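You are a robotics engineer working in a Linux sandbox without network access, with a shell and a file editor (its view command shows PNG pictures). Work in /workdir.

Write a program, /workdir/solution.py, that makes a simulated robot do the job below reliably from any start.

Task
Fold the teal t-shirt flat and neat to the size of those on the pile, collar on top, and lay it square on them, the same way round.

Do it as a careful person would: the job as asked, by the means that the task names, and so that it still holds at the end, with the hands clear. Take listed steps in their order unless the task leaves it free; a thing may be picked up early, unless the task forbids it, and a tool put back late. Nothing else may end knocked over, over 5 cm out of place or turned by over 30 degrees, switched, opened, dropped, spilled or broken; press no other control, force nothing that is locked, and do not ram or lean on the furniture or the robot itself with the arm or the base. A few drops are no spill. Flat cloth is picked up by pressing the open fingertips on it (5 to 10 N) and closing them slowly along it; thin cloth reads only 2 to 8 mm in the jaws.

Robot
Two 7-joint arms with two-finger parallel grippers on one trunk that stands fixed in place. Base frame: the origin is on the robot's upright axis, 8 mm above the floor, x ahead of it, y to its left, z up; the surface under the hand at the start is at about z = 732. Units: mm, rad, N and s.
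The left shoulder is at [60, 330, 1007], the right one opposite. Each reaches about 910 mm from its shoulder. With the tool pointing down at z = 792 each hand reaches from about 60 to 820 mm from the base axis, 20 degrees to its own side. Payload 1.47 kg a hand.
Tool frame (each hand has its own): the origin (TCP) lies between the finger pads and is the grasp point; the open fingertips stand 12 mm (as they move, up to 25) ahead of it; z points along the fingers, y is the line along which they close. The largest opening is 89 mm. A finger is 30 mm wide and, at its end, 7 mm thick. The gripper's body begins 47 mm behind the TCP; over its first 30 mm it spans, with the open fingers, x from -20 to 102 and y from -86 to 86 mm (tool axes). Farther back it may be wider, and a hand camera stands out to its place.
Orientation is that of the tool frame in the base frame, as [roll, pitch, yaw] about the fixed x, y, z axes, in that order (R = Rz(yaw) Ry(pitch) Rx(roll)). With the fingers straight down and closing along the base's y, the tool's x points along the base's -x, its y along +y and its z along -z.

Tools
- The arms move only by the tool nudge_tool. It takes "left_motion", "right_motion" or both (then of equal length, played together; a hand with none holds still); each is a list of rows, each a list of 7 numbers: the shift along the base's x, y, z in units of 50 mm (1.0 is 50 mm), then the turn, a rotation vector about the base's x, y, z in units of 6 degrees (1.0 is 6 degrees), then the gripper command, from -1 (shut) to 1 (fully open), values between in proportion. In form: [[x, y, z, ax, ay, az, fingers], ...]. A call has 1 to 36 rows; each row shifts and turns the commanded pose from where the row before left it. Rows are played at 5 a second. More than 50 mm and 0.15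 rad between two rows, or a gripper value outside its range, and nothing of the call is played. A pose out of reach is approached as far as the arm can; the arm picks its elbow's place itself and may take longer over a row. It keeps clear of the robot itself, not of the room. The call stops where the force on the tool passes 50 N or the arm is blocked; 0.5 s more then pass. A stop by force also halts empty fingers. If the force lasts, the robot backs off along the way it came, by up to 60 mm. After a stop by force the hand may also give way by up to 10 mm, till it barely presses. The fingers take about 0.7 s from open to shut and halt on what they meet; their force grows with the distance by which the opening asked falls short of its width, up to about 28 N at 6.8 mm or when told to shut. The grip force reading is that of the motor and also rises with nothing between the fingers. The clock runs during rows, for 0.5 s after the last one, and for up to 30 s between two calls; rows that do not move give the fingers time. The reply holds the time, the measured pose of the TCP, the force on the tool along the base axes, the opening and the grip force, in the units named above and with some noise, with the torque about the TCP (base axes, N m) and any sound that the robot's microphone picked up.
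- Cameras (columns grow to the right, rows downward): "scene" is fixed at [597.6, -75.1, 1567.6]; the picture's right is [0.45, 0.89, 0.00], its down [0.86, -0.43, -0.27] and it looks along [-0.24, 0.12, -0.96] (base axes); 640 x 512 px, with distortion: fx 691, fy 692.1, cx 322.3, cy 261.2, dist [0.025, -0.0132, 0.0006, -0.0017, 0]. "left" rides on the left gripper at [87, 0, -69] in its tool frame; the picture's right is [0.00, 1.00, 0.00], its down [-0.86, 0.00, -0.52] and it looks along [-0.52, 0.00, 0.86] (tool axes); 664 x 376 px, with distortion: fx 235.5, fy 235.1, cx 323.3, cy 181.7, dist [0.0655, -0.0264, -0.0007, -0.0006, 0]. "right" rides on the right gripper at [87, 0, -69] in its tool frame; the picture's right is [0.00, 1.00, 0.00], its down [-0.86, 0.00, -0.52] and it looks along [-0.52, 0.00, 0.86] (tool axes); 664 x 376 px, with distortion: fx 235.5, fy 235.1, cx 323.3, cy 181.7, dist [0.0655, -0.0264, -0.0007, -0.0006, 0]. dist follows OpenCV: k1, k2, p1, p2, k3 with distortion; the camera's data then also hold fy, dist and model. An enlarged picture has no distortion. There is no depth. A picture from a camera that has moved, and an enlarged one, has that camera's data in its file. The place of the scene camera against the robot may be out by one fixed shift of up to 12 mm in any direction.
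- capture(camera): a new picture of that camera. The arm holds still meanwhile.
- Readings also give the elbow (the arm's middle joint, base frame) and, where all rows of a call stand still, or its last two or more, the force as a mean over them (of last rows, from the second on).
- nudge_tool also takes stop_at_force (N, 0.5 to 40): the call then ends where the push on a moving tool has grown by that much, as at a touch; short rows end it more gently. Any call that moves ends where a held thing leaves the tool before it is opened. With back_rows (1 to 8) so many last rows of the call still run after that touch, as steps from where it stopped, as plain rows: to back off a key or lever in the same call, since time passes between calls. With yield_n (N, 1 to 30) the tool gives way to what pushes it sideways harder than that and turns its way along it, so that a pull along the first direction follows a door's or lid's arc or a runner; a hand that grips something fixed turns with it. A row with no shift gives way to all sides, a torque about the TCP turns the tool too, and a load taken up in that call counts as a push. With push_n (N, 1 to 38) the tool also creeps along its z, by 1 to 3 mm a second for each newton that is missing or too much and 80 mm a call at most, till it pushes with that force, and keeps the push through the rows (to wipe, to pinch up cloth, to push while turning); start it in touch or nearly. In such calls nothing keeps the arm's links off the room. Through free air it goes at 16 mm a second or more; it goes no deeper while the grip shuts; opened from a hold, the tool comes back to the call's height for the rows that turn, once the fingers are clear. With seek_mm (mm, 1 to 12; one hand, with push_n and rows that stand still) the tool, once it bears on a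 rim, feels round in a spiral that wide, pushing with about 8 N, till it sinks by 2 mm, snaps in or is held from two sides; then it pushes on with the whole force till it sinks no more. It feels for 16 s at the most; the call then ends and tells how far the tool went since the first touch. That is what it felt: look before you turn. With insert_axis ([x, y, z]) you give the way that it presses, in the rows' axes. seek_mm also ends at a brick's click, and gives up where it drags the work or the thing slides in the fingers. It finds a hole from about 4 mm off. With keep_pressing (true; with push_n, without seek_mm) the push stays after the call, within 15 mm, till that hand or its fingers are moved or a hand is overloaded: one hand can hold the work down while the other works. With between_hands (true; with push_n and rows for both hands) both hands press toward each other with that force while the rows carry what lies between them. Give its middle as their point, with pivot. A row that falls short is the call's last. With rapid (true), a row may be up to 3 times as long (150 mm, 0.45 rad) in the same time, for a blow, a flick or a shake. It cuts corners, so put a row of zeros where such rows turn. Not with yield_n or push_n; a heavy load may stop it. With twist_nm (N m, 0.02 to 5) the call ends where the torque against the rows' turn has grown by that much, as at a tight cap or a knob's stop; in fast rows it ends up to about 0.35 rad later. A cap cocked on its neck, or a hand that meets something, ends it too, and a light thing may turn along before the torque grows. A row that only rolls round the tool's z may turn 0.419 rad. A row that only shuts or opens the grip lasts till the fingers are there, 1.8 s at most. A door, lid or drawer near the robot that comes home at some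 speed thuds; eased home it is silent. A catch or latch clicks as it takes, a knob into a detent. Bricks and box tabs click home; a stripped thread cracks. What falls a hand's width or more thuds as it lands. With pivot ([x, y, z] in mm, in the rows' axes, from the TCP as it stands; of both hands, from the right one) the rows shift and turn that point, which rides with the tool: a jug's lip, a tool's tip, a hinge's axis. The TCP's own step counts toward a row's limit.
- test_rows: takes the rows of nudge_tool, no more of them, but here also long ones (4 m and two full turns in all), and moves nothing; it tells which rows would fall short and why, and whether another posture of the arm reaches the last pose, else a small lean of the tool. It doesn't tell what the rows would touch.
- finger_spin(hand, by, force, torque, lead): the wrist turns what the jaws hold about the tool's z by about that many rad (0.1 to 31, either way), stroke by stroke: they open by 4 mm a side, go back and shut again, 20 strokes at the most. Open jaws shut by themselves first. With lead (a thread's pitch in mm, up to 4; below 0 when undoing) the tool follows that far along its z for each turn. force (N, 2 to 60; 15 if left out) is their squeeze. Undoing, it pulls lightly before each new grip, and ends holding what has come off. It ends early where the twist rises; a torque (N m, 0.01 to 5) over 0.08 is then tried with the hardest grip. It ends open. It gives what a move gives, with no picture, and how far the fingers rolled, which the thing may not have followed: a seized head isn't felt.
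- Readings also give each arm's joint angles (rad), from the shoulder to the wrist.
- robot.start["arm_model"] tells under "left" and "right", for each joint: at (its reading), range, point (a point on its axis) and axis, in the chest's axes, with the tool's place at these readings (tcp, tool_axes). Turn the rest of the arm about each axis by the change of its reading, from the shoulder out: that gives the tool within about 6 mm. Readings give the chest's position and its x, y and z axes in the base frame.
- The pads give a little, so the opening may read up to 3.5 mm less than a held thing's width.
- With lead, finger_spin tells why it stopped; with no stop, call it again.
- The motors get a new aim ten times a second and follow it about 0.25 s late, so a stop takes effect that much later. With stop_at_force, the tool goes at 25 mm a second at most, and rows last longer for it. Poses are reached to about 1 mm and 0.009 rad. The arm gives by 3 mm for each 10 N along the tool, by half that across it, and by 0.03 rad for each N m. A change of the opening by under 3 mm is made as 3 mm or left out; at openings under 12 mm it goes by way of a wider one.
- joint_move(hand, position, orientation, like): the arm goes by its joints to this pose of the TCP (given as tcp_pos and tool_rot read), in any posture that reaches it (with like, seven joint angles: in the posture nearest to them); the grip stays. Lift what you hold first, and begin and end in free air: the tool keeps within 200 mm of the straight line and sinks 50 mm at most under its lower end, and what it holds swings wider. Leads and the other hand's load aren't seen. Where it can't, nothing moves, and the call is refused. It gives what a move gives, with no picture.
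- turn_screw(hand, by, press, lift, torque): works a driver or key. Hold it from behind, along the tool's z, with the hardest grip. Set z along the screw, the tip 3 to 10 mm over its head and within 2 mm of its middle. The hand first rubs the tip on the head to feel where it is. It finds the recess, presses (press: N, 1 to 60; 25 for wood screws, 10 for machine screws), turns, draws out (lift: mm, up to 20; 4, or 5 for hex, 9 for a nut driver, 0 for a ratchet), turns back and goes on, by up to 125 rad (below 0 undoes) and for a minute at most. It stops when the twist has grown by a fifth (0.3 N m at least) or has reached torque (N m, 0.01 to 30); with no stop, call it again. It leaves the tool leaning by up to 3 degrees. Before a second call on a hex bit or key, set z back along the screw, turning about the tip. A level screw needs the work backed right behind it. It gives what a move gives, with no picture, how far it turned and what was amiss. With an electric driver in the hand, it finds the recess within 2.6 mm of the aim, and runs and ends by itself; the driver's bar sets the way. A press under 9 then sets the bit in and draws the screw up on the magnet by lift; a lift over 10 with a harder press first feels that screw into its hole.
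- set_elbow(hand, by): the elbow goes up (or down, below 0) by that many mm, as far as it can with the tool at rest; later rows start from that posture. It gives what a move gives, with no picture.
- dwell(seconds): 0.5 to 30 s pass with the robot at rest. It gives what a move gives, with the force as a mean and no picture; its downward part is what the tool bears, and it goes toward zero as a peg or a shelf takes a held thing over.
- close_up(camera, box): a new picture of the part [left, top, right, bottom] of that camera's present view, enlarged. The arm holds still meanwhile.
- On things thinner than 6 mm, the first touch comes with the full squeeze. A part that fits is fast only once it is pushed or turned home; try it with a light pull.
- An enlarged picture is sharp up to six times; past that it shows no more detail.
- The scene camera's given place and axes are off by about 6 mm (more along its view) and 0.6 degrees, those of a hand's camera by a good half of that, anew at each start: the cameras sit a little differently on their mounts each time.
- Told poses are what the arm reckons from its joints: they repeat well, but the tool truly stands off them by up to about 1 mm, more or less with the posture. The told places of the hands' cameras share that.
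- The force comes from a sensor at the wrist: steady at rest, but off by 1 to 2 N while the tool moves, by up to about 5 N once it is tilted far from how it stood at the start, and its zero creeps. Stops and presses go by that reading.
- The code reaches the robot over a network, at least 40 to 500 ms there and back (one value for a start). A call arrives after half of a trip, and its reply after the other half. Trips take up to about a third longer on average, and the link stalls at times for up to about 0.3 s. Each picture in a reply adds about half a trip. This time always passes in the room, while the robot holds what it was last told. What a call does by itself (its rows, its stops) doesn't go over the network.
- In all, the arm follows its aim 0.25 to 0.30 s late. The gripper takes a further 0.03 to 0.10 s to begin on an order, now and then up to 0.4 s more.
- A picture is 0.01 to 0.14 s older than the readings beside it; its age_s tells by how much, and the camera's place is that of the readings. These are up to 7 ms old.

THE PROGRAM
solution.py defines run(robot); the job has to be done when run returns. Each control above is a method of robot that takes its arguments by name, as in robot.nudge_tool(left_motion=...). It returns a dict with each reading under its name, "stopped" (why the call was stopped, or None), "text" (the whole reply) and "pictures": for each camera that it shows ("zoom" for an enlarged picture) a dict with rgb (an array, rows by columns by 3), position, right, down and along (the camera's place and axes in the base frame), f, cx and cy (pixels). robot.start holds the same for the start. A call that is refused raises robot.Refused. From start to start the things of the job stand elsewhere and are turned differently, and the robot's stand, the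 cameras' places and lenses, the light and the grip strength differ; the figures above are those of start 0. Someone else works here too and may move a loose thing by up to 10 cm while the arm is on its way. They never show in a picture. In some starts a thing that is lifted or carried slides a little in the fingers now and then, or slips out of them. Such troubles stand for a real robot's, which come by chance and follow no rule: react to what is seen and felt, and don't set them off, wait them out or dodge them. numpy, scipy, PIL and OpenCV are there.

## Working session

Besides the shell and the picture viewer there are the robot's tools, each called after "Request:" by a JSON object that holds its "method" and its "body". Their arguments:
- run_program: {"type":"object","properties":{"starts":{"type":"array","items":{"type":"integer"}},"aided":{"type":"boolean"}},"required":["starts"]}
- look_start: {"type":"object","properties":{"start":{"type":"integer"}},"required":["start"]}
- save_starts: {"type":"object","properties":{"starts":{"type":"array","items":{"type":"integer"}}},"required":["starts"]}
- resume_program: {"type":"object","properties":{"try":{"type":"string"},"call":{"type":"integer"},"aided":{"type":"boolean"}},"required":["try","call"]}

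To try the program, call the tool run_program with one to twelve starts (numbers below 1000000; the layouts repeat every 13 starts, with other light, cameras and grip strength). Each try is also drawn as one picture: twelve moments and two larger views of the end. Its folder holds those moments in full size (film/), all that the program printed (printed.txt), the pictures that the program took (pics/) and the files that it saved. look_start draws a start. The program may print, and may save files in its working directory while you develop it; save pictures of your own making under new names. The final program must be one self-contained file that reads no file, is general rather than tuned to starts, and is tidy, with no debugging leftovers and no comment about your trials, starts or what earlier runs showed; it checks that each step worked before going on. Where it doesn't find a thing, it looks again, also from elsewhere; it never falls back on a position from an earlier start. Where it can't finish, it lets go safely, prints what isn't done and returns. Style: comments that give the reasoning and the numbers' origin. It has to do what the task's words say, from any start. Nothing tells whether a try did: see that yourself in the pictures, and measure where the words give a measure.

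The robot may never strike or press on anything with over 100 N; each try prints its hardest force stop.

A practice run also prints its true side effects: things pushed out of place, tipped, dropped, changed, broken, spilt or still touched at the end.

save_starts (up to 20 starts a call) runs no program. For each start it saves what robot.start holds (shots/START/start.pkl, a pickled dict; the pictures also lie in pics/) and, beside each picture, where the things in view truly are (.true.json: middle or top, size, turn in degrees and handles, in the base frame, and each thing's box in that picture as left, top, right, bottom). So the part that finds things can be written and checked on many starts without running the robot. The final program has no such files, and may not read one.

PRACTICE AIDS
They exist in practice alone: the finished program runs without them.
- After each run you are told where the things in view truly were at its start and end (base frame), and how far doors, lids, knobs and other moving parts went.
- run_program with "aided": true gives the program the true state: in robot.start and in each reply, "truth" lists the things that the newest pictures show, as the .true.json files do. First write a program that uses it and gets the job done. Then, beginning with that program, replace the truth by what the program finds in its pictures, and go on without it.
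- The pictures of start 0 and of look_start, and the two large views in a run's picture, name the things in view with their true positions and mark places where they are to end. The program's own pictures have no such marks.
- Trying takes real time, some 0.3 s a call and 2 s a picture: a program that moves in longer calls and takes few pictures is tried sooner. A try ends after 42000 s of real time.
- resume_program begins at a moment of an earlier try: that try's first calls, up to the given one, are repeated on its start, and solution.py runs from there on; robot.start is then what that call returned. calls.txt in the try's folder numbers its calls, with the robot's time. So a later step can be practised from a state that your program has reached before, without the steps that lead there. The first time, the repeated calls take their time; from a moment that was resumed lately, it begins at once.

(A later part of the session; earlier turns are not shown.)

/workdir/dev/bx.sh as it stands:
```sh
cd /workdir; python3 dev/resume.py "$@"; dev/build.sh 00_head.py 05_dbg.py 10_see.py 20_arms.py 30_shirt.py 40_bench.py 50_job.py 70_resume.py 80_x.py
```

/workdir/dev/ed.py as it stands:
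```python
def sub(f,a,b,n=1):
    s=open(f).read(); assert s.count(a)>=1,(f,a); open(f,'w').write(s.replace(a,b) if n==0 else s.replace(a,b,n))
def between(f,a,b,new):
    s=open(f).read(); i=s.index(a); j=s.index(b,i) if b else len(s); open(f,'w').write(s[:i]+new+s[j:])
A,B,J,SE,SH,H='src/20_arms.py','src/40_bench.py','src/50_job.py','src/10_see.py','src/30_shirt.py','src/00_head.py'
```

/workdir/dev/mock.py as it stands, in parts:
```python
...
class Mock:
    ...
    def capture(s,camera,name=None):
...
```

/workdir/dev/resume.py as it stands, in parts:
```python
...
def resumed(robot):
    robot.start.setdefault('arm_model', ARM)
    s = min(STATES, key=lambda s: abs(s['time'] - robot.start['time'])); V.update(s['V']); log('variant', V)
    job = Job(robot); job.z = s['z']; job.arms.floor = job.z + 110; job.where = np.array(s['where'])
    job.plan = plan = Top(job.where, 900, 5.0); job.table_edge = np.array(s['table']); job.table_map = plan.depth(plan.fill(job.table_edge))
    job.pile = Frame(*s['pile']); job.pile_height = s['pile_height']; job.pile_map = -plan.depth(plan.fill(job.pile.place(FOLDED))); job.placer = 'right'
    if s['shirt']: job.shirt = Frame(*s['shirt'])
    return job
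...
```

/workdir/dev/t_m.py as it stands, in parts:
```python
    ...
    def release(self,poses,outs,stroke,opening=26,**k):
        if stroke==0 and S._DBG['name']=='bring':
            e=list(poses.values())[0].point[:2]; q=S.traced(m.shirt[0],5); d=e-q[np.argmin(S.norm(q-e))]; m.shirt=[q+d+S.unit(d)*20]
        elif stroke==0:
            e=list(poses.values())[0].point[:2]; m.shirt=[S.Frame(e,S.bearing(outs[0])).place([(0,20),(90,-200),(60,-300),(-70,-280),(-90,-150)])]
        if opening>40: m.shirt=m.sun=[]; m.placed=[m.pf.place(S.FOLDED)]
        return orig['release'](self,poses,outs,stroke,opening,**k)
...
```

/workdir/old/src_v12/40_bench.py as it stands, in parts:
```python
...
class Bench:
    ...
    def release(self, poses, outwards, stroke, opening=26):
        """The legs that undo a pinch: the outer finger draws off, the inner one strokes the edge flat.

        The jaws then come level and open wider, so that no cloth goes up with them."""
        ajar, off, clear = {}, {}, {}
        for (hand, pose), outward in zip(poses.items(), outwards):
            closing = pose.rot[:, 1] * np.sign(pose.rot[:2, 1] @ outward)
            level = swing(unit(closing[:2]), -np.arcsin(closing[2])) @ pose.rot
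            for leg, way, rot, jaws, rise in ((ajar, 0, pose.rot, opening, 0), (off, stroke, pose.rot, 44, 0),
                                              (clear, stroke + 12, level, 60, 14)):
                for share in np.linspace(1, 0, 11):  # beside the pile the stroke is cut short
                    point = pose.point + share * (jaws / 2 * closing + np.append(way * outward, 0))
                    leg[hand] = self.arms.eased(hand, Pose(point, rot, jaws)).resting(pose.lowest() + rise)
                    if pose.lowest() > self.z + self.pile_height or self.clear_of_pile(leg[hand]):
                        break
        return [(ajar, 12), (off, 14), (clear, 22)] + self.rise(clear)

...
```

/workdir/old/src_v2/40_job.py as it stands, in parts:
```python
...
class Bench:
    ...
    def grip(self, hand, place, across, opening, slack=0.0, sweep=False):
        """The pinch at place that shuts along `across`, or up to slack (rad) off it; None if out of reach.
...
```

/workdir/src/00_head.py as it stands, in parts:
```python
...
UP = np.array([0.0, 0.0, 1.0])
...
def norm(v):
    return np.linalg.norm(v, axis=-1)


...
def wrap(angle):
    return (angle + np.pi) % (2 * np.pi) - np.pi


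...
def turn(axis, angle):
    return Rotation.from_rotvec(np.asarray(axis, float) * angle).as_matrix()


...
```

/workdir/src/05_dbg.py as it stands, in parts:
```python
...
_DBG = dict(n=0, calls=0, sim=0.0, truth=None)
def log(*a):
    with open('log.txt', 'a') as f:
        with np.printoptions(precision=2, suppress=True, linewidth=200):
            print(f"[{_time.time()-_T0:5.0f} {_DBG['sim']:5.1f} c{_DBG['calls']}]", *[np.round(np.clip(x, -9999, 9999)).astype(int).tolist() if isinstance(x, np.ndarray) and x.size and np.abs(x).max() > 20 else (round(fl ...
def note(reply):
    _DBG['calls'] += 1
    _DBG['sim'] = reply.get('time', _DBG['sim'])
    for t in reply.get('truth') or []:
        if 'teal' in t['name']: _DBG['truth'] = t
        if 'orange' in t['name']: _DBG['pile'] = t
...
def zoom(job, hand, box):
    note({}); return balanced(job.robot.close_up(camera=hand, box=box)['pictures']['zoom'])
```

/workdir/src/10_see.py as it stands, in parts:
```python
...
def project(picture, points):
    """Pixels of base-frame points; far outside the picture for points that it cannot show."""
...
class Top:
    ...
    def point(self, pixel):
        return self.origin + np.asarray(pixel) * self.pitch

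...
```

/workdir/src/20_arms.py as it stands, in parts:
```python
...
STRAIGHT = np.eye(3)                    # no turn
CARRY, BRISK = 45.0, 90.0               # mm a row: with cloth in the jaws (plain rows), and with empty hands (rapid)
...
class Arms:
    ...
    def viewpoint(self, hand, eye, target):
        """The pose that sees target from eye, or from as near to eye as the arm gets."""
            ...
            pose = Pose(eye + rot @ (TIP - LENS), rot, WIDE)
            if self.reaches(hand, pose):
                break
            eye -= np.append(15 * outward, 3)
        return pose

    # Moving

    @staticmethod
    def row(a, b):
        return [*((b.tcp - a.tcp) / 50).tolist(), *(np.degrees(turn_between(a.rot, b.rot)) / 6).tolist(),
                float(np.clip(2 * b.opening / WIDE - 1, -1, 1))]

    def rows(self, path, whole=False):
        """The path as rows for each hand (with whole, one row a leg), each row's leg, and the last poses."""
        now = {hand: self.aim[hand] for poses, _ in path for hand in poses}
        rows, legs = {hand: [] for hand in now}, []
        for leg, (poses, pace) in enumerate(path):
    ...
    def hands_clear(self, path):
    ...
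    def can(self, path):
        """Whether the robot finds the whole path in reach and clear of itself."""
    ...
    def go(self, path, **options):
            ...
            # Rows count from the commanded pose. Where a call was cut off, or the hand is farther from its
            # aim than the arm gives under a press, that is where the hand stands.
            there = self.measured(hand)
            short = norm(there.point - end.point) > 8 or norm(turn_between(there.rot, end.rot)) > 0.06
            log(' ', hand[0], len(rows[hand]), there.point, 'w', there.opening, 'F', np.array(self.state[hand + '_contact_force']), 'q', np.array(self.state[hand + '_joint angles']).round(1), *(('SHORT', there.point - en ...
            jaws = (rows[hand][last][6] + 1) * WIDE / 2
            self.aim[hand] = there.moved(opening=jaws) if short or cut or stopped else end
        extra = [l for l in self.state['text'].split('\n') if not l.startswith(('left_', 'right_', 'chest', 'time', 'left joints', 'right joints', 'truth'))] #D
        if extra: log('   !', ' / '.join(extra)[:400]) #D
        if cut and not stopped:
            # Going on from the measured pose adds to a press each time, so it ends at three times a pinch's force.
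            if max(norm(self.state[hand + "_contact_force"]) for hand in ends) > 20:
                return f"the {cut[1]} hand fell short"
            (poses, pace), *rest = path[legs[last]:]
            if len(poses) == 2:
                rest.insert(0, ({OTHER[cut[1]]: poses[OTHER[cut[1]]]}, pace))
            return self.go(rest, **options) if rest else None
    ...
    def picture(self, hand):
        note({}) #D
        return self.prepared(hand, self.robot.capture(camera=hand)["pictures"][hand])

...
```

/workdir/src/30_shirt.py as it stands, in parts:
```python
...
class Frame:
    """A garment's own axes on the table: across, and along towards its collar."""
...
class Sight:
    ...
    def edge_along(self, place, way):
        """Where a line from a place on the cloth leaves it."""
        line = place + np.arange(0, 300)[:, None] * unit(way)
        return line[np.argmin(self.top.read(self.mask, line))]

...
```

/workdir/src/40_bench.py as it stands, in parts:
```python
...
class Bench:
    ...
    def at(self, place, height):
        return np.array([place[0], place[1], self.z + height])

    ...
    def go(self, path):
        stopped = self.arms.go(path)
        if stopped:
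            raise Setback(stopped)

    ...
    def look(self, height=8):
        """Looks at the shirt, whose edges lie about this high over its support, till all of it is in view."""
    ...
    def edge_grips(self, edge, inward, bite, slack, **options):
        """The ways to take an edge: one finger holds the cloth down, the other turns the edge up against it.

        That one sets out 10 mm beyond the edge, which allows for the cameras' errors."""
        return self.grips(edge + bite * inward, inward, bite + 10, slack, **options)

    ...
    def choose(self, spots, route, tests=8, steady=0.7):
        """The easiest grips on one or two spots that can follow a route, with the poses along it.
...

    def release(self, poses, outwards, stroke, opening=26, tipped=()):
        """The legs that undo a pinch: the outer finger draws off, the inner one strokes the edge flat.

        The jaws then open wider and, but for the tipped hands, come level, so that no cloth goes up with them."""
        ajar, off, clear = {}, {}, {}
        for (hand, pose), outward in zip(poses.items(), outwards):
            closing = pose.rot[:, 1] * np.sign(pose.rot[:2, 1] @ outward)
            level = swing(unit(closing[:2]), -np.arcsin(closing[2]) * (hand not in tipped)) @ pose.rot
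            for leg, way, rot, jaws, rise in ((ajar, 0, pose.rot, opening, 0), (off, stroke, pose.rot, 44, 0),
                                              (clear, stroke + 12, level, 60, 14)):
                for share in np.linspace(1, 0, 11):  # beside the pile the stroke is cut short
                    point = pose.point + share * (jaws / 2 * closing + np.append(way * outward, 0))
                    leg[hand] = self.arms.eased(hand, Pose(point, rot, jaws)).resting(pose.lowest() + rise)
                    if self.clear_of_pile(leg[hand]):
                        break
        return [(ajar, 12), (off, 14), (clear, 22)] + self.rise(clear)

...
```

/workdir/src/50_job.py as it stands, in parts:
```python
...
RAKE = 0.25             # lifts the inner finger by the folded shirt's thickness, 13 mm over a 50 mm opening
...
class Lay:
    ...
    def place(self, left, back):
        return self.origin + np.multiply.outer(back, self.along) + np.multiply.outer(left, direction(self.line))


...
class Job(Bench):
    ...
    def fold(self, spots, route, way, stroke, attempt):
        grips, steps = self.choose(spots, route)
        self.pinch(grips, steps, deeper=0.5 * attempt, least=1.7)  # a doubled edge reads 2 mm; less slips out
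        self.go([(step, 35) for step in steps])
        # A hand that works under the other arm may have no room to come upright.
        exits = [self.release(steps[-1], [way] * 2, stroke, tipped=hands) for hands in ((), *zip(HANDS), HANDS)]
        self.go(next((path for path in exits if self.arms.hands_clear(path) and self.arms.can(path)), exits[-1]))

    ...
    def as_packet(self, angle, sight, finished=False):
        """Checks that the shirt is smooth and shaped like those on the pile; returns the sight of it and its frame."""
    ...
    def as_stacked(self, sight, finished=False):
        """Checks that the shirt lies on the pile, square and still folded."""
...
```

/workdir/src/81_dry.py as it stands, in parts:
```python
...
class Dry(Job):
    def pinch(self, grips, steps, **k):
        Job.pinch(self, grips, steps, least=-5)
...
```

```bash
cd /workdir && for s in 2 15 67 80 132 145 171 210 223; do echo == $s; grep -E 'FRAME|test|!|setback|no way' runs/043_start$s/log.txt | grep -v '! stops so far: 1, the hardest at 66 N$' | sed -E 's/^\[[^]]*\] //; s/out of reach, approached as far as the arm can/CUT/; s/would fall short//; s/; another.*//; s/; no other.*//' | cut -c1-150 | awk '/FRAME/{f=$0; next} {if(f)print f; f=""; print "    "$0}'; done
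```

```text
== 2
       ! right hand CUT: row 5 (row 5: the arm would meet the robot's body; short by 6.0 mm and 0.07 rad)
FRAME 671 -1 3.09 -1
       ! the left forearm leant on something, up to 94 N / hardest press of base, trunk or arm so far: 47 N / stops so far: 1 / stopped in row 12 (left ha
    setback stopped in row 12 (left hand): the arm was blocked (forearm on something outside); the commanded pose is now the measured one
       ! the left forearm leant on something, up to 61 N / hardest press of base, trunk or arm so far: 59 N / stops so far: 2 / stopped in row 3 (left han
       ! the left forearm leant on something, up to 51 N / hardest press of base, trunk or arm so far: 59 N / stops so far: 3 / stopped in row 2 (left han
       ! hardest press of base, trunk or arm so far: 59 N / stops so far: 3
FRAME 671 -1 3.09 0
       ! hardest press of base, trunk or arm so far: 59 N / stops so far: 3
       ! hardest press of base, trunk or arm so far: 59 N / stops so far: 3
       ! hardest press of base, trunk or arm so far: 59 N / stops so far: 3
       ! hardest press of base, trunk or arm so far: 59 N / stops so far: 3
FRAME 373 269 -0.16 1
       ! hardest press of base, trunk or arm so far: 59 N / stops so far: 3
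       ! hardest press of base, trunk or arm so far: 59 N / stops so far: 3
       ! hardest press of base, trunk or arm so far: 59 N / stops so far: 3
       ! hardest press of base, trunk or arm so far: 59 N / stops so far: 3
FRAME 373 269 -0.16 -1
       ! hardest press of base, trunk or arm so far: 59 N / stops so far: 3
       ! hardest press of base, trunk or arm so far: 59 N / stops so far: 3
       ! hardest press of base, trunk or arm so far: 59 N / stops so far: 3
       ! hardest press of base, trunk or arm so far: 59 N / stops so far: 3
FRAME 373 269 -0.16 0
       ! hardest press of base, trunk or arm so far: 59 N / stops so far: 3
       ! hardest press of base, trunk or arm so far: 59 N / stops so far: 3
       ! hardest press of base, trunk or arm so far: 59 N / stops so far: 3
== 15
       ! right hand CUT: row 5 (row 5: joint 7 at its end (1 is at the shoulder); short by 6.0 mm and 0.052 rad)
FRAME 424 9 -0.15 1
    test left hand : row 3, 4 (row 3: the arm would meet the other arm; short by 2.0 mm and 0.14 rad
       ! left hand CUT: row 7 (row 7: the arm would meet the other arm; short by 14.0 mm and 0.0 rad)
FRAME 424 9 -0.15 -1
       ! left hand CUT: row 8 (row 8: the arm would meet the other arm; short by 10.0 mm and 0.0 rad) / right hand out of reach, approached as far as the 
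       ! right hand CUT: row 1 (row 1: the arm would meet the other arm; short by 4.0 mm and 0.0 rad)
FRAME 424 9 -0.15 0
       ! left hand CUT: row 5 (row 5: the arm would meet the robot's body; short by 12.0 mm and 0.0 rad)
       ! left hand CUT: row 2 (row 2: the arm would meet the robot's body; short by 16.0 mm and 0.0 rad)
       ! left hand CUT: row 2 (row 2: the arm would meet the robot's body; short by 20.0 mm and 0.0 rad)
       ! left hand CUT: row 3 (row 3: the arm would meet the robot's body; short by 72.0 mm and 0.0 rad)
       ! left hand CUT: row 2 (row 2: the arm would meet the robot's body; short by 76.0 mm and 0.14 rad)
       ! left hand CUT: row 1 (row 1: the arm would meet the robot's body; short by 84.0 mm and 0.175 rad)
FRAME 371 50 0 1
    test left hand : row 3, 4 (row 3: the arm would meet the other arm; short by 2.0 mm and 0.105 rad
       ! the left forearm leant on something, up to 92 N / hardest press of base, trunk or arm so far: 39 N / stops so far: 1 / stopped in row 10 (left ha
    setback stopped in row 10 (left hand): the arm was blocked (forearm on something outside); the commanded pose is now the measured one
       ! the left forearm leant on something, up to 44 N / hardest press of base, trunk or arm so far: 42 N / stops so far: 2 / stopped in row 3 (left han
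       ! the left forearm leant on something, up to 71 N / hardest press of base, trunk or arm so far: 61 N / stops so far: 3 / stopped in row 2 (left han
       ! hardest press of base, trunk or arm so far: 61 N / stops so far: 3
FRAME 371 50 0 -1
       ! hardest press of base, trunk or arm so far: 61 N / stops so far: 3
       ! hardest press of base, trunk or arm so far: 61 N / stops so far: 3
       ! hardest press of base, trunk or arm so far: 61 N / stops so far: 3
       ! hardest press of base, trunk or arm so far: 61 N / stops so far: 3
FRAME 371 50 0 0
       ! hardest press of base, trunk or arm so far: 61 N / stops so far: 3
       ! hardest press of base, trunk or arm so far: 61 N / stops so far: 3
       ! hardest press of base, trunk or arm so far: 61 N / stops so far: 3
       ! hardest press of base, trunk or arm so far: 61 N / stops so far: 3
FRAME 418 135 0.02 1
       ! hardest press of base, trunk or arm so far: 61 N / stops so far: 3
       ! hardest press of base, trunk or arm so far: 61 N / stops so far: 3
       ! hardest press of base, trunk or arm so far: 61 N / stops so far: 3
       ! hardest press of base, trunk or arm so far: 61 N / stops so far: 3
FRAME 418 135 0.02 -1
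       ! hardest press of base, trunk or arm so far: 61 N / stops so far: 3
       ! hardest press of base, trunk or arm so far: 61 N / stops so far: 3
       ! the left upper arm leant on something, up to 100 N / hardest press of base, trunk or arm so far: 61 N / stops so far: 4 / stopped in row 16 (left
    setback stopped in row 16 (left hand): the arm was blocked (upper arm on something outside); the commanded pose is now the measured one
       ! hardest press of base, trunk or arm so far: 61 N / stops so far: 4
       ! the left upper arm leant on something, up to 76 N / hardest press of base, trunk or arm so far: 62 N / stops so far: 5 / stopped in row 2 (left h
       ! hardest press of base, trunk or arm so far: 62 N / stops so far: 5
FRAME 418 135 0.02 0
       ! hardest press of base, trunk or arm so far: 62 N / stops so far: 5
       ! hardest press of base, trunk or arm so far: 62 N / stops so far: 5
       ! hardest press of base, trunk or arm so far: 62 N / stops so far: 5
== 67
       ! right hand CUT: row 6 (row 6: the arm would meet the robot's body; short by 17.0 mm and 0.105 rad)
FRAME 420 61 0.01 -1
       ! the left upper arm leant on something, up to 91 N / hardest press of base, trunk or arm so far: 40 N / stops so far: 1, the hardest at 66 N / sto
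    setback stopped in row 16 (left hand): the force on the tool passed its limit at 66 N (the readings are from after the stop); the commanded pose is no
       ! the left upper arm leant on something, up to 46 N / hardest press of base, trunk or arm so far: 46 N / stops so far: 1, the hardest at 66 N
       ! the left upper arm leant on something, up to 42 N / hardest press of base, trunk or arm so far: 46 N / stops so far: 2, the hardest at 66 N / sto
       ! hardest press of base, trunk or arm so far: 46 N / stops so far: 2, the hardest at 66 N
FRAME 420 61 0.01 0
       ! hardest press of base, trunk or arm so far: 46 N / stops so far: 2, the hardest at 66 N
       ! hardest press of base, trunk or arm so far: 46 N / stops so far: 2, the hardest at 66 N
       ! hardest press of base, trunk or arm so far: 46 N / stops so far: 2, the hardest at 66 N
       ! hardest press of base, trunk or arm so far: 46 N / stops so far: 2, the hardest at 66 N
FRAME 331 131 0 1
       ! hardest press of base, trunk or arm so far: 46 N / stops so far: 2, the hardest at 66 N
       ! hardest press of base, trunk or arm so far: 46 N / stops so far: 2, the hardest at 66 N
       ! hardest press of base, trunk or arm so far: 46 N / stops so far: 2, the hardest at 66 N
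       ! hardest press of base, trunk or arm so far: 46 N / stops so far: 2, the hardest at 66 N
FRAME 331 131 0 -1
       ! hardest press of base, trunk or arm so far: 46 N / stops so far: 2, the hardest at 66 N
       ! hardest press of base, trunk or arm so far: 46 N / stops so far: 2, the hardest at 66 N
       ! hardest press of base, trunk or arm so far: 46 N / stops so far: 2, the hardest at 66 N
       ! hardest press of base, trunk or arm so far: 46 N / stops so far: 2, the hardest at 66 N
FRAME 331 131 0 0
       ! hardest press of base, trunk or arm so far: 46 N / stops so far: 2, the hardest at 66 N
       ! hardest press of base, trunk or arm so far: 46 N / stops so far: 2, the hardest at 66 N
       ! hardest press of base, trunk or arm so far: 46 N / stops so far: 2, the hardest at 66 N
       ! the left forearm leant on something, up to 21 N / hardest press of base, trunk or arm so far: 46 N / stops so far: 3, the hardest at 66 N / stopp
FRAME 295 -22 0 1
       ! hardest press of base, trunk or arm so far: 46 N / stops so far: 3, the hardest at 66 N
       ! hardest press of base, trunk or arm so far: 46 N / stops so far: 3, the hardest at 66 N
       ! hardest press of base, trunk or arm so far: 46 N / stops so far: 3, the hardest at 66 N
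       ! hardest press of base, trunk or arm so far: 46 N / stops so far: 3, the hardest at 66 N
FRAME 295 -22 0 -1
       ! hardest press of base, trunk or arm so far: 46 N / stops so far: 3, the hardest at 66 N
       ! hardest press of base, trunk or arm so far: 46 N / stops so far: 3, the hardest at 66 N
       ! hardest press of base, trunk or arm so far: 46 N / stops so far: 3, the hardest at 66 N
       ! hardest press of base, trunk or arm so far: 46 N / stops so far: 3, the hardest at 66 N
FRAME 295 -22 0 0
       ! hardest press of base, trunk or arm so far: 46 N / stops so far: 3, the hardest at 66 N
       ! hardest press of base, trunk or arm so far: 46 N / stops so far: 3, the hardest at 66 N
       ! the left forearm leant on something, up to 32 N / hardest press of base, trunk or arm so far: 46 N / stops so far: 4, the hardest at 66 N / stopp
    setback stopped in row 17 (left hand): the arm was blocked; the commanded pose is now the measured one
       ! hardest press of base, trunk or arm so far: 46 N / stops so far: 4, the hardest at 66 N
       ! the left forearm leant on something, up to 20 N / hardest press of base, trunk or arm so far: 46 N / stops so far: 5, the hardest at 66 N / stopp
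== 80
       ! right hand CUT: row 6 (row 6: the arm would meet the robot's body; short by 15.0 mm and 0.14 rad)
FRAME 382 -59 -0.16 1
    test left hand : row 4 (row 4: the arm would meet the other arm; short by 13.0 mm and 0.0 rad
== 132
       ! right hand CUT: row 5 (row 5: joint 7 at its end (1 is at the shoulder); short by 7.0 mm and 0.052 rad)
FRAME 402 69 -0.07 1
       ! left hand CUT: row 9 (row 9: the arm would meet the other arm; short by 9.0 mm and 0.0 rad)
FRAME 402 69 -0.07 -1
       ! the left forearm leant on something, up to 100 N / hardest press of base, trunk or arm so far: 34 N / stops so far: 1 / stopped in row 16 (left h
    setback stopped in row 16 (left hand): the arm was blocked (forearm on something outside); the commanded pose is now the measured one
       ! the left forearm leant on something, up to 43 N / hardest press of base, trunk or arm so far: 43 N / stops so far: 1
       ! the left forearm leant on something, up to 55 N / hardest press of base, trunk or arm so far: 54 N / stops so far: 2 / stopped in row 2 (left han
       ! hardest press of base, trunk or arm so far: 54 N / stops so far: 2
FRAME 402 69 -0.07 0
       ! hardest press of base, trunk or arm so far: 54 N / stops so far: 2
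       ! hardest press of base, trunk or arm so far: 54 N / stops so far: 2
       ! hardest press of base, trunk or arm so far: 54 N / stops so far: 2
       ! hardest press of base, trunk or arm so far: 54 N / stops so far: 2
FRAME 314 267 0 1
       ! hardest press of base, trunk or arm so far: 54 N / stops so far: 2
       ! hardest press of base, trunk or arm so far: 54 N / stops so far: 2
       ! hardest press of base, trunk or arm so far: 54 N / stops so far: 2
       ! hardest press of base, trunk or arm so far: 54 N / stops so far: 2
FRAME 314 267 0 -1
       ! hardest press of base, trunk or arm so far: 54 N / stops so far: 2
       ! hardest press of base, trunk or arm so far: 54 N / stops so far: 2
       ! hardest press of base, trunk or arm so far: 54 N / stops so far: 2
       ! hardest press of base, trunk or arm so far: 54 N / stops so far: 2
FRAME 314 267 0 0
    no way [31, 24] 0 0
       ! hardest press of base, trunk or arm so far: 54 N / stops so far: 2
       ! hardest press of base, trunk or arm so far: 54 N / stops so far: 2
       ! the left forearm leant on something, up to 32 N / hardest press of base, trunk or arm so far: 54 N / stops so far: 3 / stopped in row 17 (left ha
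    setback stopped in row 17 (left hand): the arm was blocked; the commanded pose is now the measured one
       ! the left forearm leant on something, up to 18 N / hardest press of base, trunk or arm so far: 54 N / stops so far: 3
       ! the left forearm leant on something, up to 40 N / hardest press of base, trunk or arm so far: 54 N / stops so far: 4 / stopped in row 2 (left han
       ! hardest press of base, trunk or arm so far: 54 N / stops so far: 4
FRAME 760 80 3.14 1
       ! hardest press of base, trunk or arm so far: 54 N / stops so far: 4
       ! hardest press of base, trunk or arm so far: 54 N / stops so far: 4
       ! hardest press of base, trunk or arm so far: 54 N / stops so far: 4
       ! hardest press of base, trunk or arm so far: 54 N / stops so far: 4
FRAME 760 80 3.14 -1
    test right hand : row 10 (row 10: the arm would meet the other arm; short by 11.0 mm and 0.0 rad
       ! hardest press of base, trunk or arm so far: 54 N / stops so far: 4
       ! hardest press of base, trunk or arm so far: 54 N / stops so far: 4
       ! the left upper arm leant on something, up to 367 N / hardest press of base, trunk or arm so far: 313 N / stops so far: 5 / stopped in row 16 (lef
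    setback stopped in row 16 (left hand): the arm was blocked (upper arm on something outside); the commanded pose is now the measured one
       ! the left upper arm leant on something, up to 85 N / hardest press of base, trunk or arm so far: 313 N / stops so far: 5
       ! the left upper arm leant on something, up to 76 N / hardest press of base, trunk or arm so far: 313 N / stops so far: 6 / stopped in row 2 (left 
       ! hardest press of base, trunk or arm so far: 313 N / stops so far: 6
FRAME 760 80 3.14 0
       ! hardest press of base, trunk or arm so far: 313 N / stops so far: 6
       ! hardest press of base, trunk or arm so far: 313 N / stops so far: 6
       ! hardest press of base, trunk or arm so far: 313 N / stops so far: 6
== 145
       ! right hand CUT: row 6 (row 6: the arm would meet the robot's body; short by 27.0 mm and 0.227 rad)
FRAME 436 26 -0.21 1
       ! left hand CUT: row 7 (row 7: the arm would meet the other arm; short by 4.0 mm and 0.0 rad)
FRAME 436 26 -0.21 -1
    no way [24, 48] 403 0
FRAME 436 26 -0.21 0
    test left hand : row 3 (row 3: joint 5, 7 at its end (1 is at the shoulder); short by 12.0 mm and 0.017 rad
< truncated lines 186-199 >
...tops so far: 5
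       ! hardest press of base, trunk or arm so far: 65 N / stops so far: 5
FRAME 397 -7 0 -1
       ! hardest press of base, trunk or arm so far: 65 N / stops so far: 5
       ! hardest press of base, trunk or arm so far: 65 N / stops so far: 5
       ! hardest press of base, trunk or arm so far: 65 N / stops so far: 5
       ! hardest press of base, trunk or arm so far: 65 N / stops so far: 5
FRAME 397 -7 0 0
       ! hardest press of base, trunk or arm so far: 65 N / stops so far: 5
       ! hardest press of base, trunk or arm so far: 65 N / stops so far: 5
       ! hardest press of base, trunk or arm so far: 65 N / stops so far: 5
       ! hardest press of base, trunk or arm so far: 65 N / stops so far: 5
FRAME 740 130 3.2 1
       ! hardest press of base, trunk or arm so far: 65 N / stops so far: 5
       ! hardest press of base, trunk or arm so far: 65 N / stops so far: 5
       ! hardest press of base, trunk or arm so far: 65 N / stops so far: 5
       ! hardest press of base, trunk or arm so far: 65 N / stops so far: 5
FRAME 740 130 3.2 -1
       ! hardest press of base, trunk or arm so far: 65 N / stops so far: 5
       ! hardest press of base, trunk or arm so far: 65 N / stops so far: 5
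       ! hardest press of base, trunk or arm so far: 65 N / stops so far: 5
       ! hardest press of base, trunk or arm so far: 65 N / stops so far: 5
FRAME 740 130 3.2 0
       ! hardest press of base, trunk or arm so far: 65 N / stops so far: 5
       ! hardest press of base, trunk or arm so far: 65 N / stops so far: 5
       ! hardest press of base, trunk or arm so far: 65 N / stops so far: 5
== 171
       ! right hand CUT: row 6 (row 6: the arm would meet the robot's body; short by 19.0 mm and 0.14 rad)
FRAME 850 -29 3.15 1
    test left hand : row 8, 9, 10 (row 8: the arm would meet the other arm; short by 58.0 mm and 0.017 rad
    test left hand : row 8, 9, 10 (row 8: the arm would meet the other arm; short by 58.0 mm and 0.017 rad
    test left hand : row 2, 3, 6, 7, 8, 9, 10 (row 2: the arm would meet the other arm; short by 19.0 mm and 0.0 rad
    test left hand : row 8, 9, 10 (row 8: the arm would meet the other arm; short by 58.0 mm and 0.017 rad
    test left hand : row 6, 7, 8, 9, 10 (row 6: joint 1 at its end (1 is at the shoulder); short by 11.0 mm and 0.052 rad
    test left hand : row 7, 8, 9, 10 (row 7: joint 1 at its end (1 is at the shoulder); short by 20.0 mm and 0.209 rad
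    test left hand : row 8, 9, 10 (row 8: the arm would meet the other arm; short by 54.0 mm and 0.0 rad
    test left hand : row 8, 9, 10 (row 8: the arm would meet the other arm; short by 58.0 mm and 0.017 rad
    test left hand : row 7, 8, 9, 10 (row 7: joint 1 at its end (1 is at the shoulder); short by 23.0 mm and 0.122 rad
    test left hand : row 8, 9, 10 (row 8: the arm would meet the other arm; short by 53.0 mm and 0.0 rad
    test left hand : row 8, 9, 10 (row 8: the arm would meet the other arm; short by 58.0 mm and 0.017 rad
    test left hand : row 8, 9, 10 (row 8: the arm would meet the other arm; short by 56.0 mm and 0.035 rad
    test left hand : row 7, 8, 9, 10 (row 7: joint 1 at its end (1 is at the shoulder); short by 22.0 mm and 0.227 rad
    test left hand : row 6, 7, 8, 9, 10 (row 6: joint 1 at its end (1 is at the shoulder); short by 4.0 mm and 0.017 rad
    test left hand : row 7, 8, 9, 10 (row 7: joint 1 at its end (1 is at the shoulder); short by 20.0 mm and 0.175 rad
    test left hand : row 2, 3, 6, 7, 8, 9, 10 (row 2: the arm would meet the other arm; short by 20.0 mm and 0.0 rad
    no way [48, 26] 82 16
FRAME 850 -29 3.15 -1
    no way [46, 24] 0 0
FRAME 398 81 -0.17 -1
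       ! the left upper arm leant on something, up to 65 N / hardest press of base, trunk or arm so far: 55 N / stops so far: 1 / stopped in row 16 (left 
    setback stopped in row 16 (left hand): the arm was blocked; the commanded pose is now the measured one
       ! the left upper arm leant on something, up to 61 N / hardest press of base, trunk or arm so far: 60 N / stops so far: 2 / stopped in row 2 (left h
       ! the left upper arm leant on something, up to 28 N / hardest press of base, trunk or arm so far: 60 N / stops so far: 3 / stopped in row 2 (left h
       ! hardest press of base, trunk or arm so far: 60 N / stops so far: 3
FRAME 398 81 -0.17 0
       ! hardest press of base, trunk or arm so far: 60 N / stops so far: 3
       ! hardest press of base, trunk or arm so far: 60 N / stops so far: 3
       ! hardest press of base, trunk or arm so far: 60 N / stops so far: 3
       ! hardest press of base, trunk or arm so far: 60 N / stops so far: 3
FRAME 366 63 0 1
       ! hardest press of base, trunk or arm so far: 60 N / stops so far: 3
       ! hardest press of base, trunk or arm so far: 60 N / stops so far: 3
       ! the left forearm leant on something, up to 59 N / hardest press of base, trunk or arm so far: 60 N / stops so far: 4 / stopped in row 10 (left ha
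    setback stopped in row 10 (left hand): the arm was blocked (forearm on something outside); the commanded pose is now the measured one
       ! the left forearm leant on something, up to 42 N / hardest press of base, trunk or arm so far: 60 N / stops so far: 5 / stopped in row 3 (left han
       ! the left forearm leant on something, up to 42 N / hardest press of base, trunk or arm so far: 60 N / stops so far: 6 / stopped in row 2 (left han
       ! hardest press of base, trunk or arm so far: 60 N / stops so far: 6
FRAME 366 63 0 -1
       ! hardest press of base, trunk or arm so far: 60 N / stops so far: 6
       ! hardest press of base, trunk or arm so far: 60 N / stops so far: 6
       ! hardest press of base, trunk or arm so far: 60 N / stops so far: 6
       ! hardest press of base, trunk or arm so far: 60 N / stops so far: 6
FRAME 366 63 0 0
       ! hardest press of base, trunk or arm so far: 60 N / stops so far: 6
       ! hardest press of base, trunk or arm so far: 60 N / stops so far: 6
       ! hardest press of base, trunk or arm so far: 60 N / stops so far: 6
== 210
       ! right hand CUT: row 6 (row 6: the arm would meet the robot's body; short by 18.0 mm and 0.14 rad)
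FRAME 845 -41 3.12 1
    test left hand : row 7, 8, 9, 10 (row 7: the arm would meet the other arm; short by 11.0 mm and 0.035 rad
    test left hand : row 7, 8, 9, 10 (row 7: the arm would meet the other arm; short by 11.0 mm and 0.035 rad
    test left hand : row 7, 8, 9, 10 (row 7: the arm would meet the other arm; short by 11.0 mm and 0.035 rad
    test left hand : row 7, 8, 9, 10 (row 7: the arm would meet the other arm; short by 11.0 mm and 0.035 rad
    test left hand : row 7, 8, 9, 10 (row 7: the arm would meet the other arm; short by 3.0 mm and 0.017 rad
    test left hand : row 7, 8, 9, 10 (row 7: the arm would meet the other arm; short by 11.0 mm and 0.035 rad
    test left hand : row 7, 8, 9, 10 (row 7: the arm would meet the other arm; short by 3.0 mm and 0.017 rad
    test left hand : row 7, 8, 9, 10 (row 7: joint 1 at its end (1 is at the shoulder); short by 25.0 mm and 0.244 rad
    test left hand : row 7, 8, 9, 10 (row 7: the arm would meet the other arm; short by 11.0 mm and 0.035 rad
    test left hand : row 7, 8, 9, 10 (row 7: joint 1 at its end (1 is at the shoulder); short by 26.0 mm and 0.262 rad
    test left hand : row 7, 8, 9, 10 (row 7: joint 1 at its end (1 is at the shoulder); short by 25.0 mm and 0.244 rad
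    test left hand : row 7, 8, 9, 10 (row 7: joint 1 at its end (1 is at the shoulder); short by 26.0 mm and 0.262 rad
    test left hand : row 7, 8, 9, 10 (row 7: joint 1 at its end (1 is at the shoulder); short by 24.0 mm and 0.384 rad
    test left hand : row 7, 8, 9, 10 (row 7: joint 1 at its end (1 is at the shoulder); short by 25.0 mm and 0.244 rad
    test left hand : row 2, 5, 6, 7, 8, 9, 10 (row 2: the arm would meet the other arm; short by 63.0 mm and 0.0 rad
    test left hand : row 7, 8, 9, 10 (row 7: joint 1 at its end (1 is at the shoulder); short by 24.0 mm and 0.384 rad
    no way [48, 26] 79 16
FRAME 845 -41 3.12 -1
    test left hand : row 1, 4, 5 (row 1: the arm would meet the other arm; short by 30.0 mm and 0.052 rad
    test left hand : row 1 (row 1: the arm would meet the other arm; short by 36.0 mm and 0.052 rad
    test left hand : row 1, 4 (row 1: the arm would meet the other arm; short by 31.0 mm and 0.052 rad
    test left hand : row 1 (row 1: the arm would meet the other arm; short by 36.0 mm and 0.052 rad
    test left hand : row 1 (row 1: the arm would meet the other arm; short by 23.0 mm and 0.035 rad
    test left hand : row 1, 4 (row 1: the arm would meet the other arm; short by 23.0 mm and 0.035 rad
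    no way [48, 24] 11 6
FRAME 269 3 0 1
       ! the left upper arm leant on something, up to 105 N / stops so far: 1 / stopped in row 14 (left hand): the arm was blocked (upper arm on something
    setback stopped in row 14 (left hand): the arm was blocked (upper arm on something outside); the commanded pose is now the measured one
       ! the left upper arm leant on something, up to 71 N / hardest press of base, trunk or arm so far: 69 N / stops so far: 2 / stopped in row 2 (left h
       ! the left upper arm leant on something, up to 70 N / hardest press of base, trunk or arm so far: 69 N / stops so far: 3 / stopped in row 2 (left h
       ! hardest press of base, trunk or arm so far: 69 N / stops so far: 3
FRAME 269 3 0 -1
       ! hardest press of base, trunk or arm so far: 69 N / stops so far: 3
       ! hardest press of base, trunk or arm so far: 69 N / stops so far: 3
       ! hardest press of base, trunk or arm so far: 69 N / stops so far: 3
       ! hardest press of base, trunk or arm so far: 69 N / stops so far: 3
FRAME 269 3 0 0
       ! hardest press of base, trunk or arm so far: 69 N / stops so far: 3
       ! hardest press of base, trunk or arm so far: 69 N / stops so far: 3
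       ! the left forearm leant on something, up to 28 N / hardest press of base, trunk or arm so far: 69 N / stops so far: 4 / stopped in row 16 (left ha
    setback stopped in row 16 (left hand): the arm was blocked (forearm on something outside); the commanded pose is now the measured one
       ! the left forearm leant on something, up to 18 N / hardest press of base, trunk or arm so far: 69 N / stops so far: 4
       ! the left forearm leant on something, up to 47 N / hardest press of base, trunk or arm so far: 69 N / stops so far: 5 / stopped in row 2 (left han
       ! hardest press of base, trunk or arm so far: 69 N / stops so far: 5
FRAME 377 146 -0.11 1
       ! hardest press of base, trunk or arm so far: 69 N / stops so far: 5
       ! hardest press of base, trunk or arm so far: 69 N / stops so far: 5
       ! hardest press of base, trunk or arm so far: 69 N / stops so far: 5
       ! hardest press of base, trunk or arm so far: 69 N / stops so far: 5
FRAME 377 146 -0.11 -1
       ! hardest press of base, trunk or arm so far: 69 N / stops so far: 5
       ! hardest press of base, trunk or arm so far: 69 N / stops so far: 5
       ! hardest press of base, trunk or arm so far: 69 N / stops so far: 5
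       ! hardest press of base, trunk or arm so far: 69 N / stops so far: 5
FRAME 377 146 -0.11 0
       ! hardest press of base, trunk or arm so far: 69 N / stops so far: 5
       ! hardest press of base, trunk or arm so far: 69 N / stops so far: 5
       ! hardest press of base, trunk or arm so far: 69 N / stops so far: 5
== 223
       ! right hand CUT: row 6 (row 6: the arm would meet the robot's body; short by 46.0 mm and 0.209 rad)
       ! left hand CUT: row 1 (row 1: joint 7 at its end (1 is at the shoulder); short by 36.0 mm and 0.192 rad)
FRAME 687 340 3.57 1
    test left hand : row 2 (row 2: the arm would meet the other arm; short by 26.0 mm and 0.0 rad
FRAME 687 340 3.57 0
       ! the left forearm leant on something, up to 83 N / hardest press of base, trunk or arm so far: 81 N / stops so far: 1 / stopped in row 5 (left han
    setback stopped in row 5 (left hand): the arm was blocked (forearm on something outside); the commanded pose is now the measured one
       ! the left forearm leant on something, up to 35 N / hardest press of base, trunk or arm so far: 81 N / stops so far: 2 / stopped in row 4 (left han
       ! the left forearm leant on something, up to 38 N / hardest press of base, trunk or arm so far: 81 N / stops so far: 3 / stopped in row 2 (left han
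       ! hardest press of base, trunk or arm so far: 81 N / stops so far: 3
FRAME 400 107 -0.03 1
       ! hardest press of base, trunk or arm so far: 81 N / stops so far: 3
       ! hardest press of base, trunk or arm so far: 81 N / stops so far: 3
       ! hardest press of base, trunk or arm so far: 81 N / stops so far: 3
       ! hardest press of base, trunk or arm so far: 81 N / stops so far: 3
FRAME 400 107 -0.03 -1
       ! hardest press of base, trunk or arm so far: 81 N / stops so far: 3
       ! hardest press of base, trunk or arm so far: 81 N / stops so far: 3
       ! hardest press of base, trunk or arm so far: 81 N / stops so far: 3
       ! hardest press of base, trunk or arm so far: 81 N / stops so far: 3
FRAME 400 107 -0.03 0
       ! hardest press of base, trunk or arm so far: 81 N / stops so far: 3
       ! hardest press of base, trunk or arm so far: 81 N / stops so far: 3
       ! hardest press of base, trunk or arm so far: 81 N / stops so far: 3
       ! hardest press of base, trunk or arm so far: 81 N / stops so far: 3
FRAME 394 42 0.02 1
       ! hardest press of base, trunk or arm so far: 81 N / stops so far: 3
       ! hardest press of base, trunk or arm so far: 81 N / stops so far: 3
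       ! the left forearm leant on something, up to 251 N / hardest press of base, trunk or arm so far: 242 N / stops so far: 4 / stopped in row 12 (left 
    setback stopped in row 12 (left hand): the arm was blocked (forearm on something outside); the commanded pose is now the measured one
       ! the left forearm leant on something, up to 60 N / hardest press of base, trunk or arm so far: 242 N / stops so far: 5 / stopped in row 4 (left ha
       ! the left forearm leant on something, up to 71 N / hardest press of base, trunk or arm so far: 242 N / stops so far: 6 / stopped in row 2 (left ha
       ! the left forearm leant on something, up to 45 N / hardest press of base, trunk or arm so far: 242 N / stops so far: 8 / stopped in row 2 (left ha
FRAME 394 42 0.02 -1
       ! hardest press of base, trunk or arm so far: 242 N / stops so far: 8
       ! hardest press of base, trunk or arm so far: 242 N / stops so far: 8
       ! hardest press of base, trunk or arm so far: 242 N / stops so far: 8
       ! hardest press of base, trunk or arm so far: 242 N / stops so far: 8
FRAME 394 42 0.02 0
       ! hardest press of base, trunk or arm so far: 242 N / stops so far: 8
       ! hardest press of base, trunk or arm so far: 242 N / stops so far: 8
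       ! hardest press of base, trunk or arm so far: 242 N / stops so far: 8
```

View /workdir/runs/043_start67/film.png

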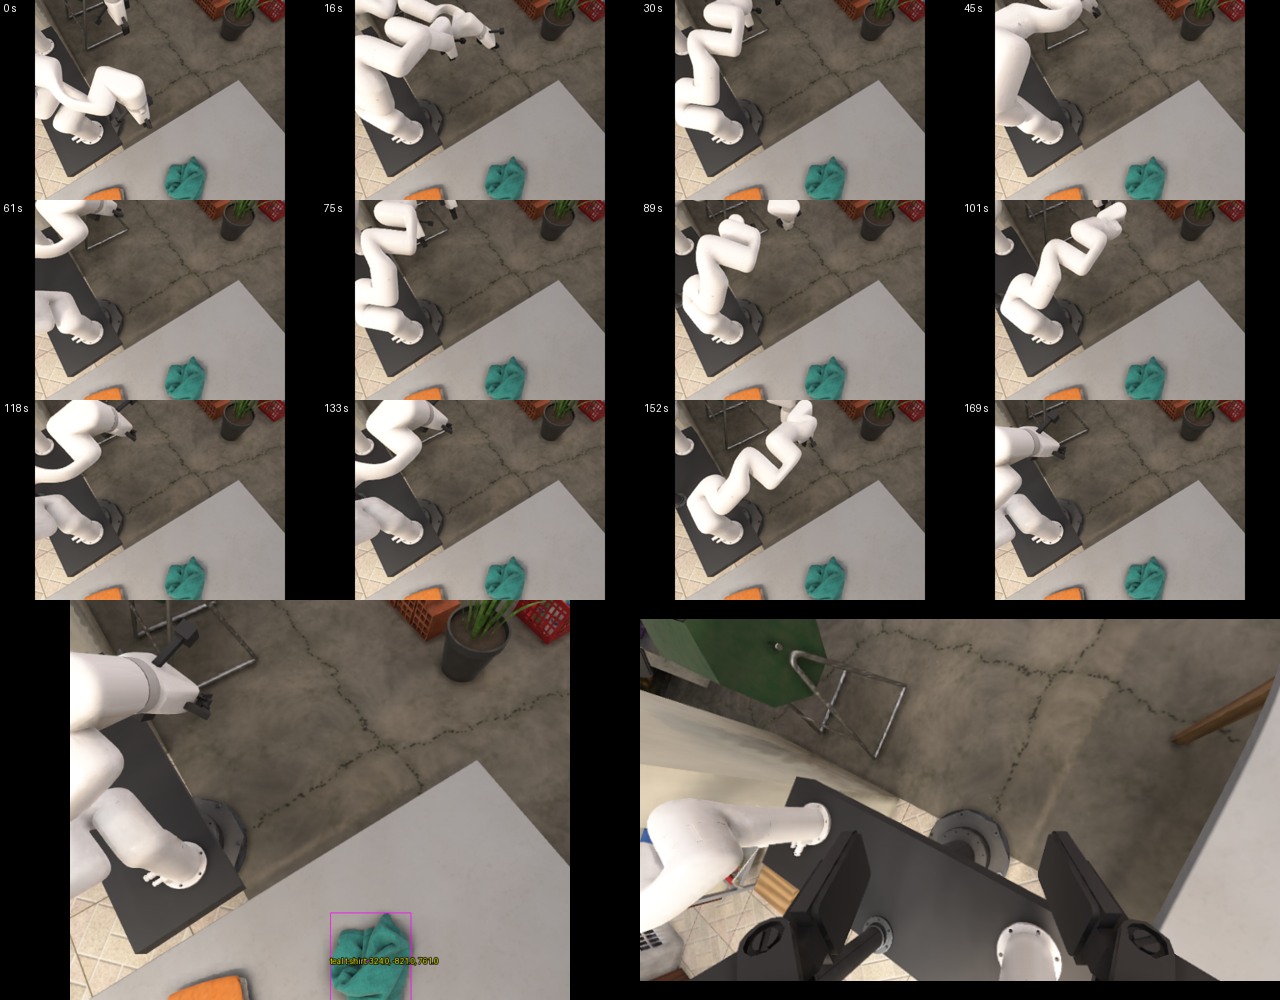

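```bash
cd /workdir && grep -l 'leant on' runs/*/log.txt | grep -v 043; grep -h 'leant on' runs/0[34][139]*/log.txt runs/041*/log.txt 2>/dev/null | grep -v '^$' | wc -l;  grep -H 'leant on' runs/033*/log.txt runs/039*/log.txt runs/041*/log.txt | cut -c1-250 | head; grep -H 'setback stopped' runs/033*/log.txt runs/039*/log.txt runs/041*/log.txt | cut -c1-170
python3 - <<'P'
import sys; sys.path.insert(0,'dev')
from ed import *
sub(B,"stroke, opening=26, tipped=()):","stroke, opening=26, levelled=True):")
sub(B,"The jaws then open wider and, but for the tipped hands, come level, so that no cloth goes up with them.","The jaws then come level and open wider, so that no cloth goes up with them.")
sub(B,"* (hand not in tipped)) @","* levelled) @")
between(J,"        # A hand that works under the other arm","    @staticmethod\n    def as_strip",'''        path = self.release(steps[-1], [way] * 2, stroke)
        room = self.arms.hands_clear(path) and self.arms.can(path)  # under the other arm a hand has to stay tipped
        self.go(self.release(steps[-1], [way] * 2, stroke, levelled=room))

''')
sub(A,"""if extra: log('   !', ' / '.join(extra)[:400]) #D""","""extra = [l for l in extra if not l.startswith(('stops so', 'hardest'))]; extra and log('   !', ' / '.join(extra)[:400]) #D""")
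P
```

```text
runs/006_start5/log.txt
46
runs/033_start211/log.txt:[ 3854 325.6 c174] setback stopped in row 2 (right hand): the force on the tool passed its limit at 61 N (the readings are from after the stop);
runs/041_start140/log.txt:[ 6139 770.8 c316] setback stopped in row 13 (right hand): the force on the tool passed its limit at 74 N (the readings are from after the stop)
runs/041_start153/log.txt:[ 1300 161.8 c73] setback stopped in row 4 (left hand): the arm was blocked (arm near the other arm); the commanded pose is now the measured one
runs/041_start166/log.txt:[ 3174 388.4 c174] setback stopped in row 11 (left hand): the held thing left the tool; the commanded pose is now the measured one
runs/041_start192/log.txt:[ 3324 389.1 c186] setback stopped in row 12 (left hand): the held thing left the tool; the commanded pose is now the measured one
runs/041_start23/log.txt:[ 5168 568.6 c269] setback stopped in row 8 (left hand): the held thing left the tool; the commanded pose is now the measured one
```

```bash
cd /workdir && cat > src/80_x.py <<'P'


def snap(self, name, target):
    p = self.robot.capture(camera='scene')['pictures']['scene']; note({}); _DBG['n'] += 1
    c = project(p, target[None])[0]; r = 170 * p['f'] / norm(target - p['position'])
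    box = [int(v) for v in (max(c[0]-1.3*r, 0), max(c[1]-r, 0), min(c[0]+1.3*r, 639), min(c[1]+r, 511))]
    if box[2] - box[0] > 20 and box[3] - box[1] > 20: cv2.imwrite(f"z{_DBG['n']:02d}_s{name}.jpg", zoom(self, 'scene', box)['rgb'][..., ::-1])
def lsnap(self, name, target):
    p = self.arms.picture('left'); _DBG['n'] += 1
    c = project(p, target[None])[0]; r = 150 * p['f'] / norm(target - p['position'])
    cv2.imwrite(f"z{_DBG['n']:02d}_l{name}.jpg", zoom(self, 'left', [int(v) for v in (max(c[0]-1.5*r, 0), max(c[1]-r, 0), min(c[0]+1.5*r, 663), min(c[1]+r, 375))])['rgb'][..., ::-1])
X = dict(v=-8, bite=40, stroke=0, stages=((215, 40), (150, 45), (100, 55), (45, 58), (10, 38), (-8, 18), (-8, 12)))
def run(robot):
    self = resumed(robot); log(X)
    sight, packet = self.as_packet(self.pile.angle, self.look())
    side = -np.sign(self.pile.own(sight.centre)[0])
    own = packet.own(sight.edge)
    packet = Frame(packet.place((own.min(0) + own.max(0)) / 2), packet.angle)
    edge = sight.edge_along(packet.place((0, X['v'])), side * packet.across)
    twist, way = turn(UP, wrap(self.pile.angle - packet.angle)), -side * self.pile.own(packet.origin)[0]
    def route(_, grip):
        u, v = packet.own(grip.place)
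        return [(grip.place, grip.z - self.z + 20, STRAIGHT)] + [
            (self.pile.place((u - side * back, v)), self.pile_height + height, twist) for back, height in X['stages'] if back < way]
    grips, steps = self.choose([self.edge_grips(edge, -side * packet.across, X['bite'], 0.3, rake=RAKE)], route)
    self.pinch(grips, steps, layers=3, least=4)
    target = self.at(self.pile.place((-side * 60, 0)), 50)
    self.go([({'left': self.arms.viewpoint('left', self.at(self.pile.place((-side * 480, 150)), 300), target)}, BRISK)])
    for k, step in enumerate(steps):
        self.go([(step, 25)])
        if k in (1, 3, 4, len(steps) - 1): lsnap(self, str(k), self.at(step['right'].point[:2] - side * 50 * self.pile.across, 50))
    self.where = self.pile.origin
    path = self.release(steps[-1], [side * self.pile.across], X['stroke'], 44)
    self.go(path[:-1]); lsnap(self, 'free', self.at(self.pile.origin, 50))
    _DBG['name'] = 'placed'
    try: self.as_stacked(self.look())
    except Setback as e: log('setback', e)
P
bash dev/bx.sh 041_start153:10
```

```text
041_start153 spun call 100 time 214.1
1867 solution.py
```

Request:
{"method": "resume_program", "body": {"try": "041_start153", "call": 100, "aided": true}}

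```text
start 153: the program ran to its end; ended at 245 s after 29 calls; force stops 0; side effects: none; picture: runs/044_start153/film.png
truly, at the start (base frame, mm): teal t-shirt middle [645.0, -219.0, 760.0], its own corners (two of the hem, then the upper outer ends) [[661.0, -230.0, 735.0], [642.0, -166.0, 736.0], [629.0, -126.0, 740.0], [692.0, -306.0, 735.0]], the middle of its top edge [672.0, -108.0, 736.0], 24% lying open; folded orange t-shirt middle [629.0, -524.0, 765.0], turned -97.0 degrees; folded white t-shirt middle [639.0, -523.0, 744.0], turned -100.0 degrees
truly, at the end (base frame, mm): teal t-shirt middle [612.0, -512.0, 788.0], its own corners (two of the hem, then the upper outer ends) [[690.0, -467.0, 786.0], [679.0, -563.0, 789.0], [635.0, -471.0, 784.0], [634.0, -569.0, 789.0]], the middle of its top edge [727.0, -523.0, 778.0], 27% lying open; folded orange t-shirt middle [629.0, -531.0, 765.0], turned -94.0 degrees; folded white t-shirt middle [639.0, -523.0, 744.0], turned -99.0 degrees
```

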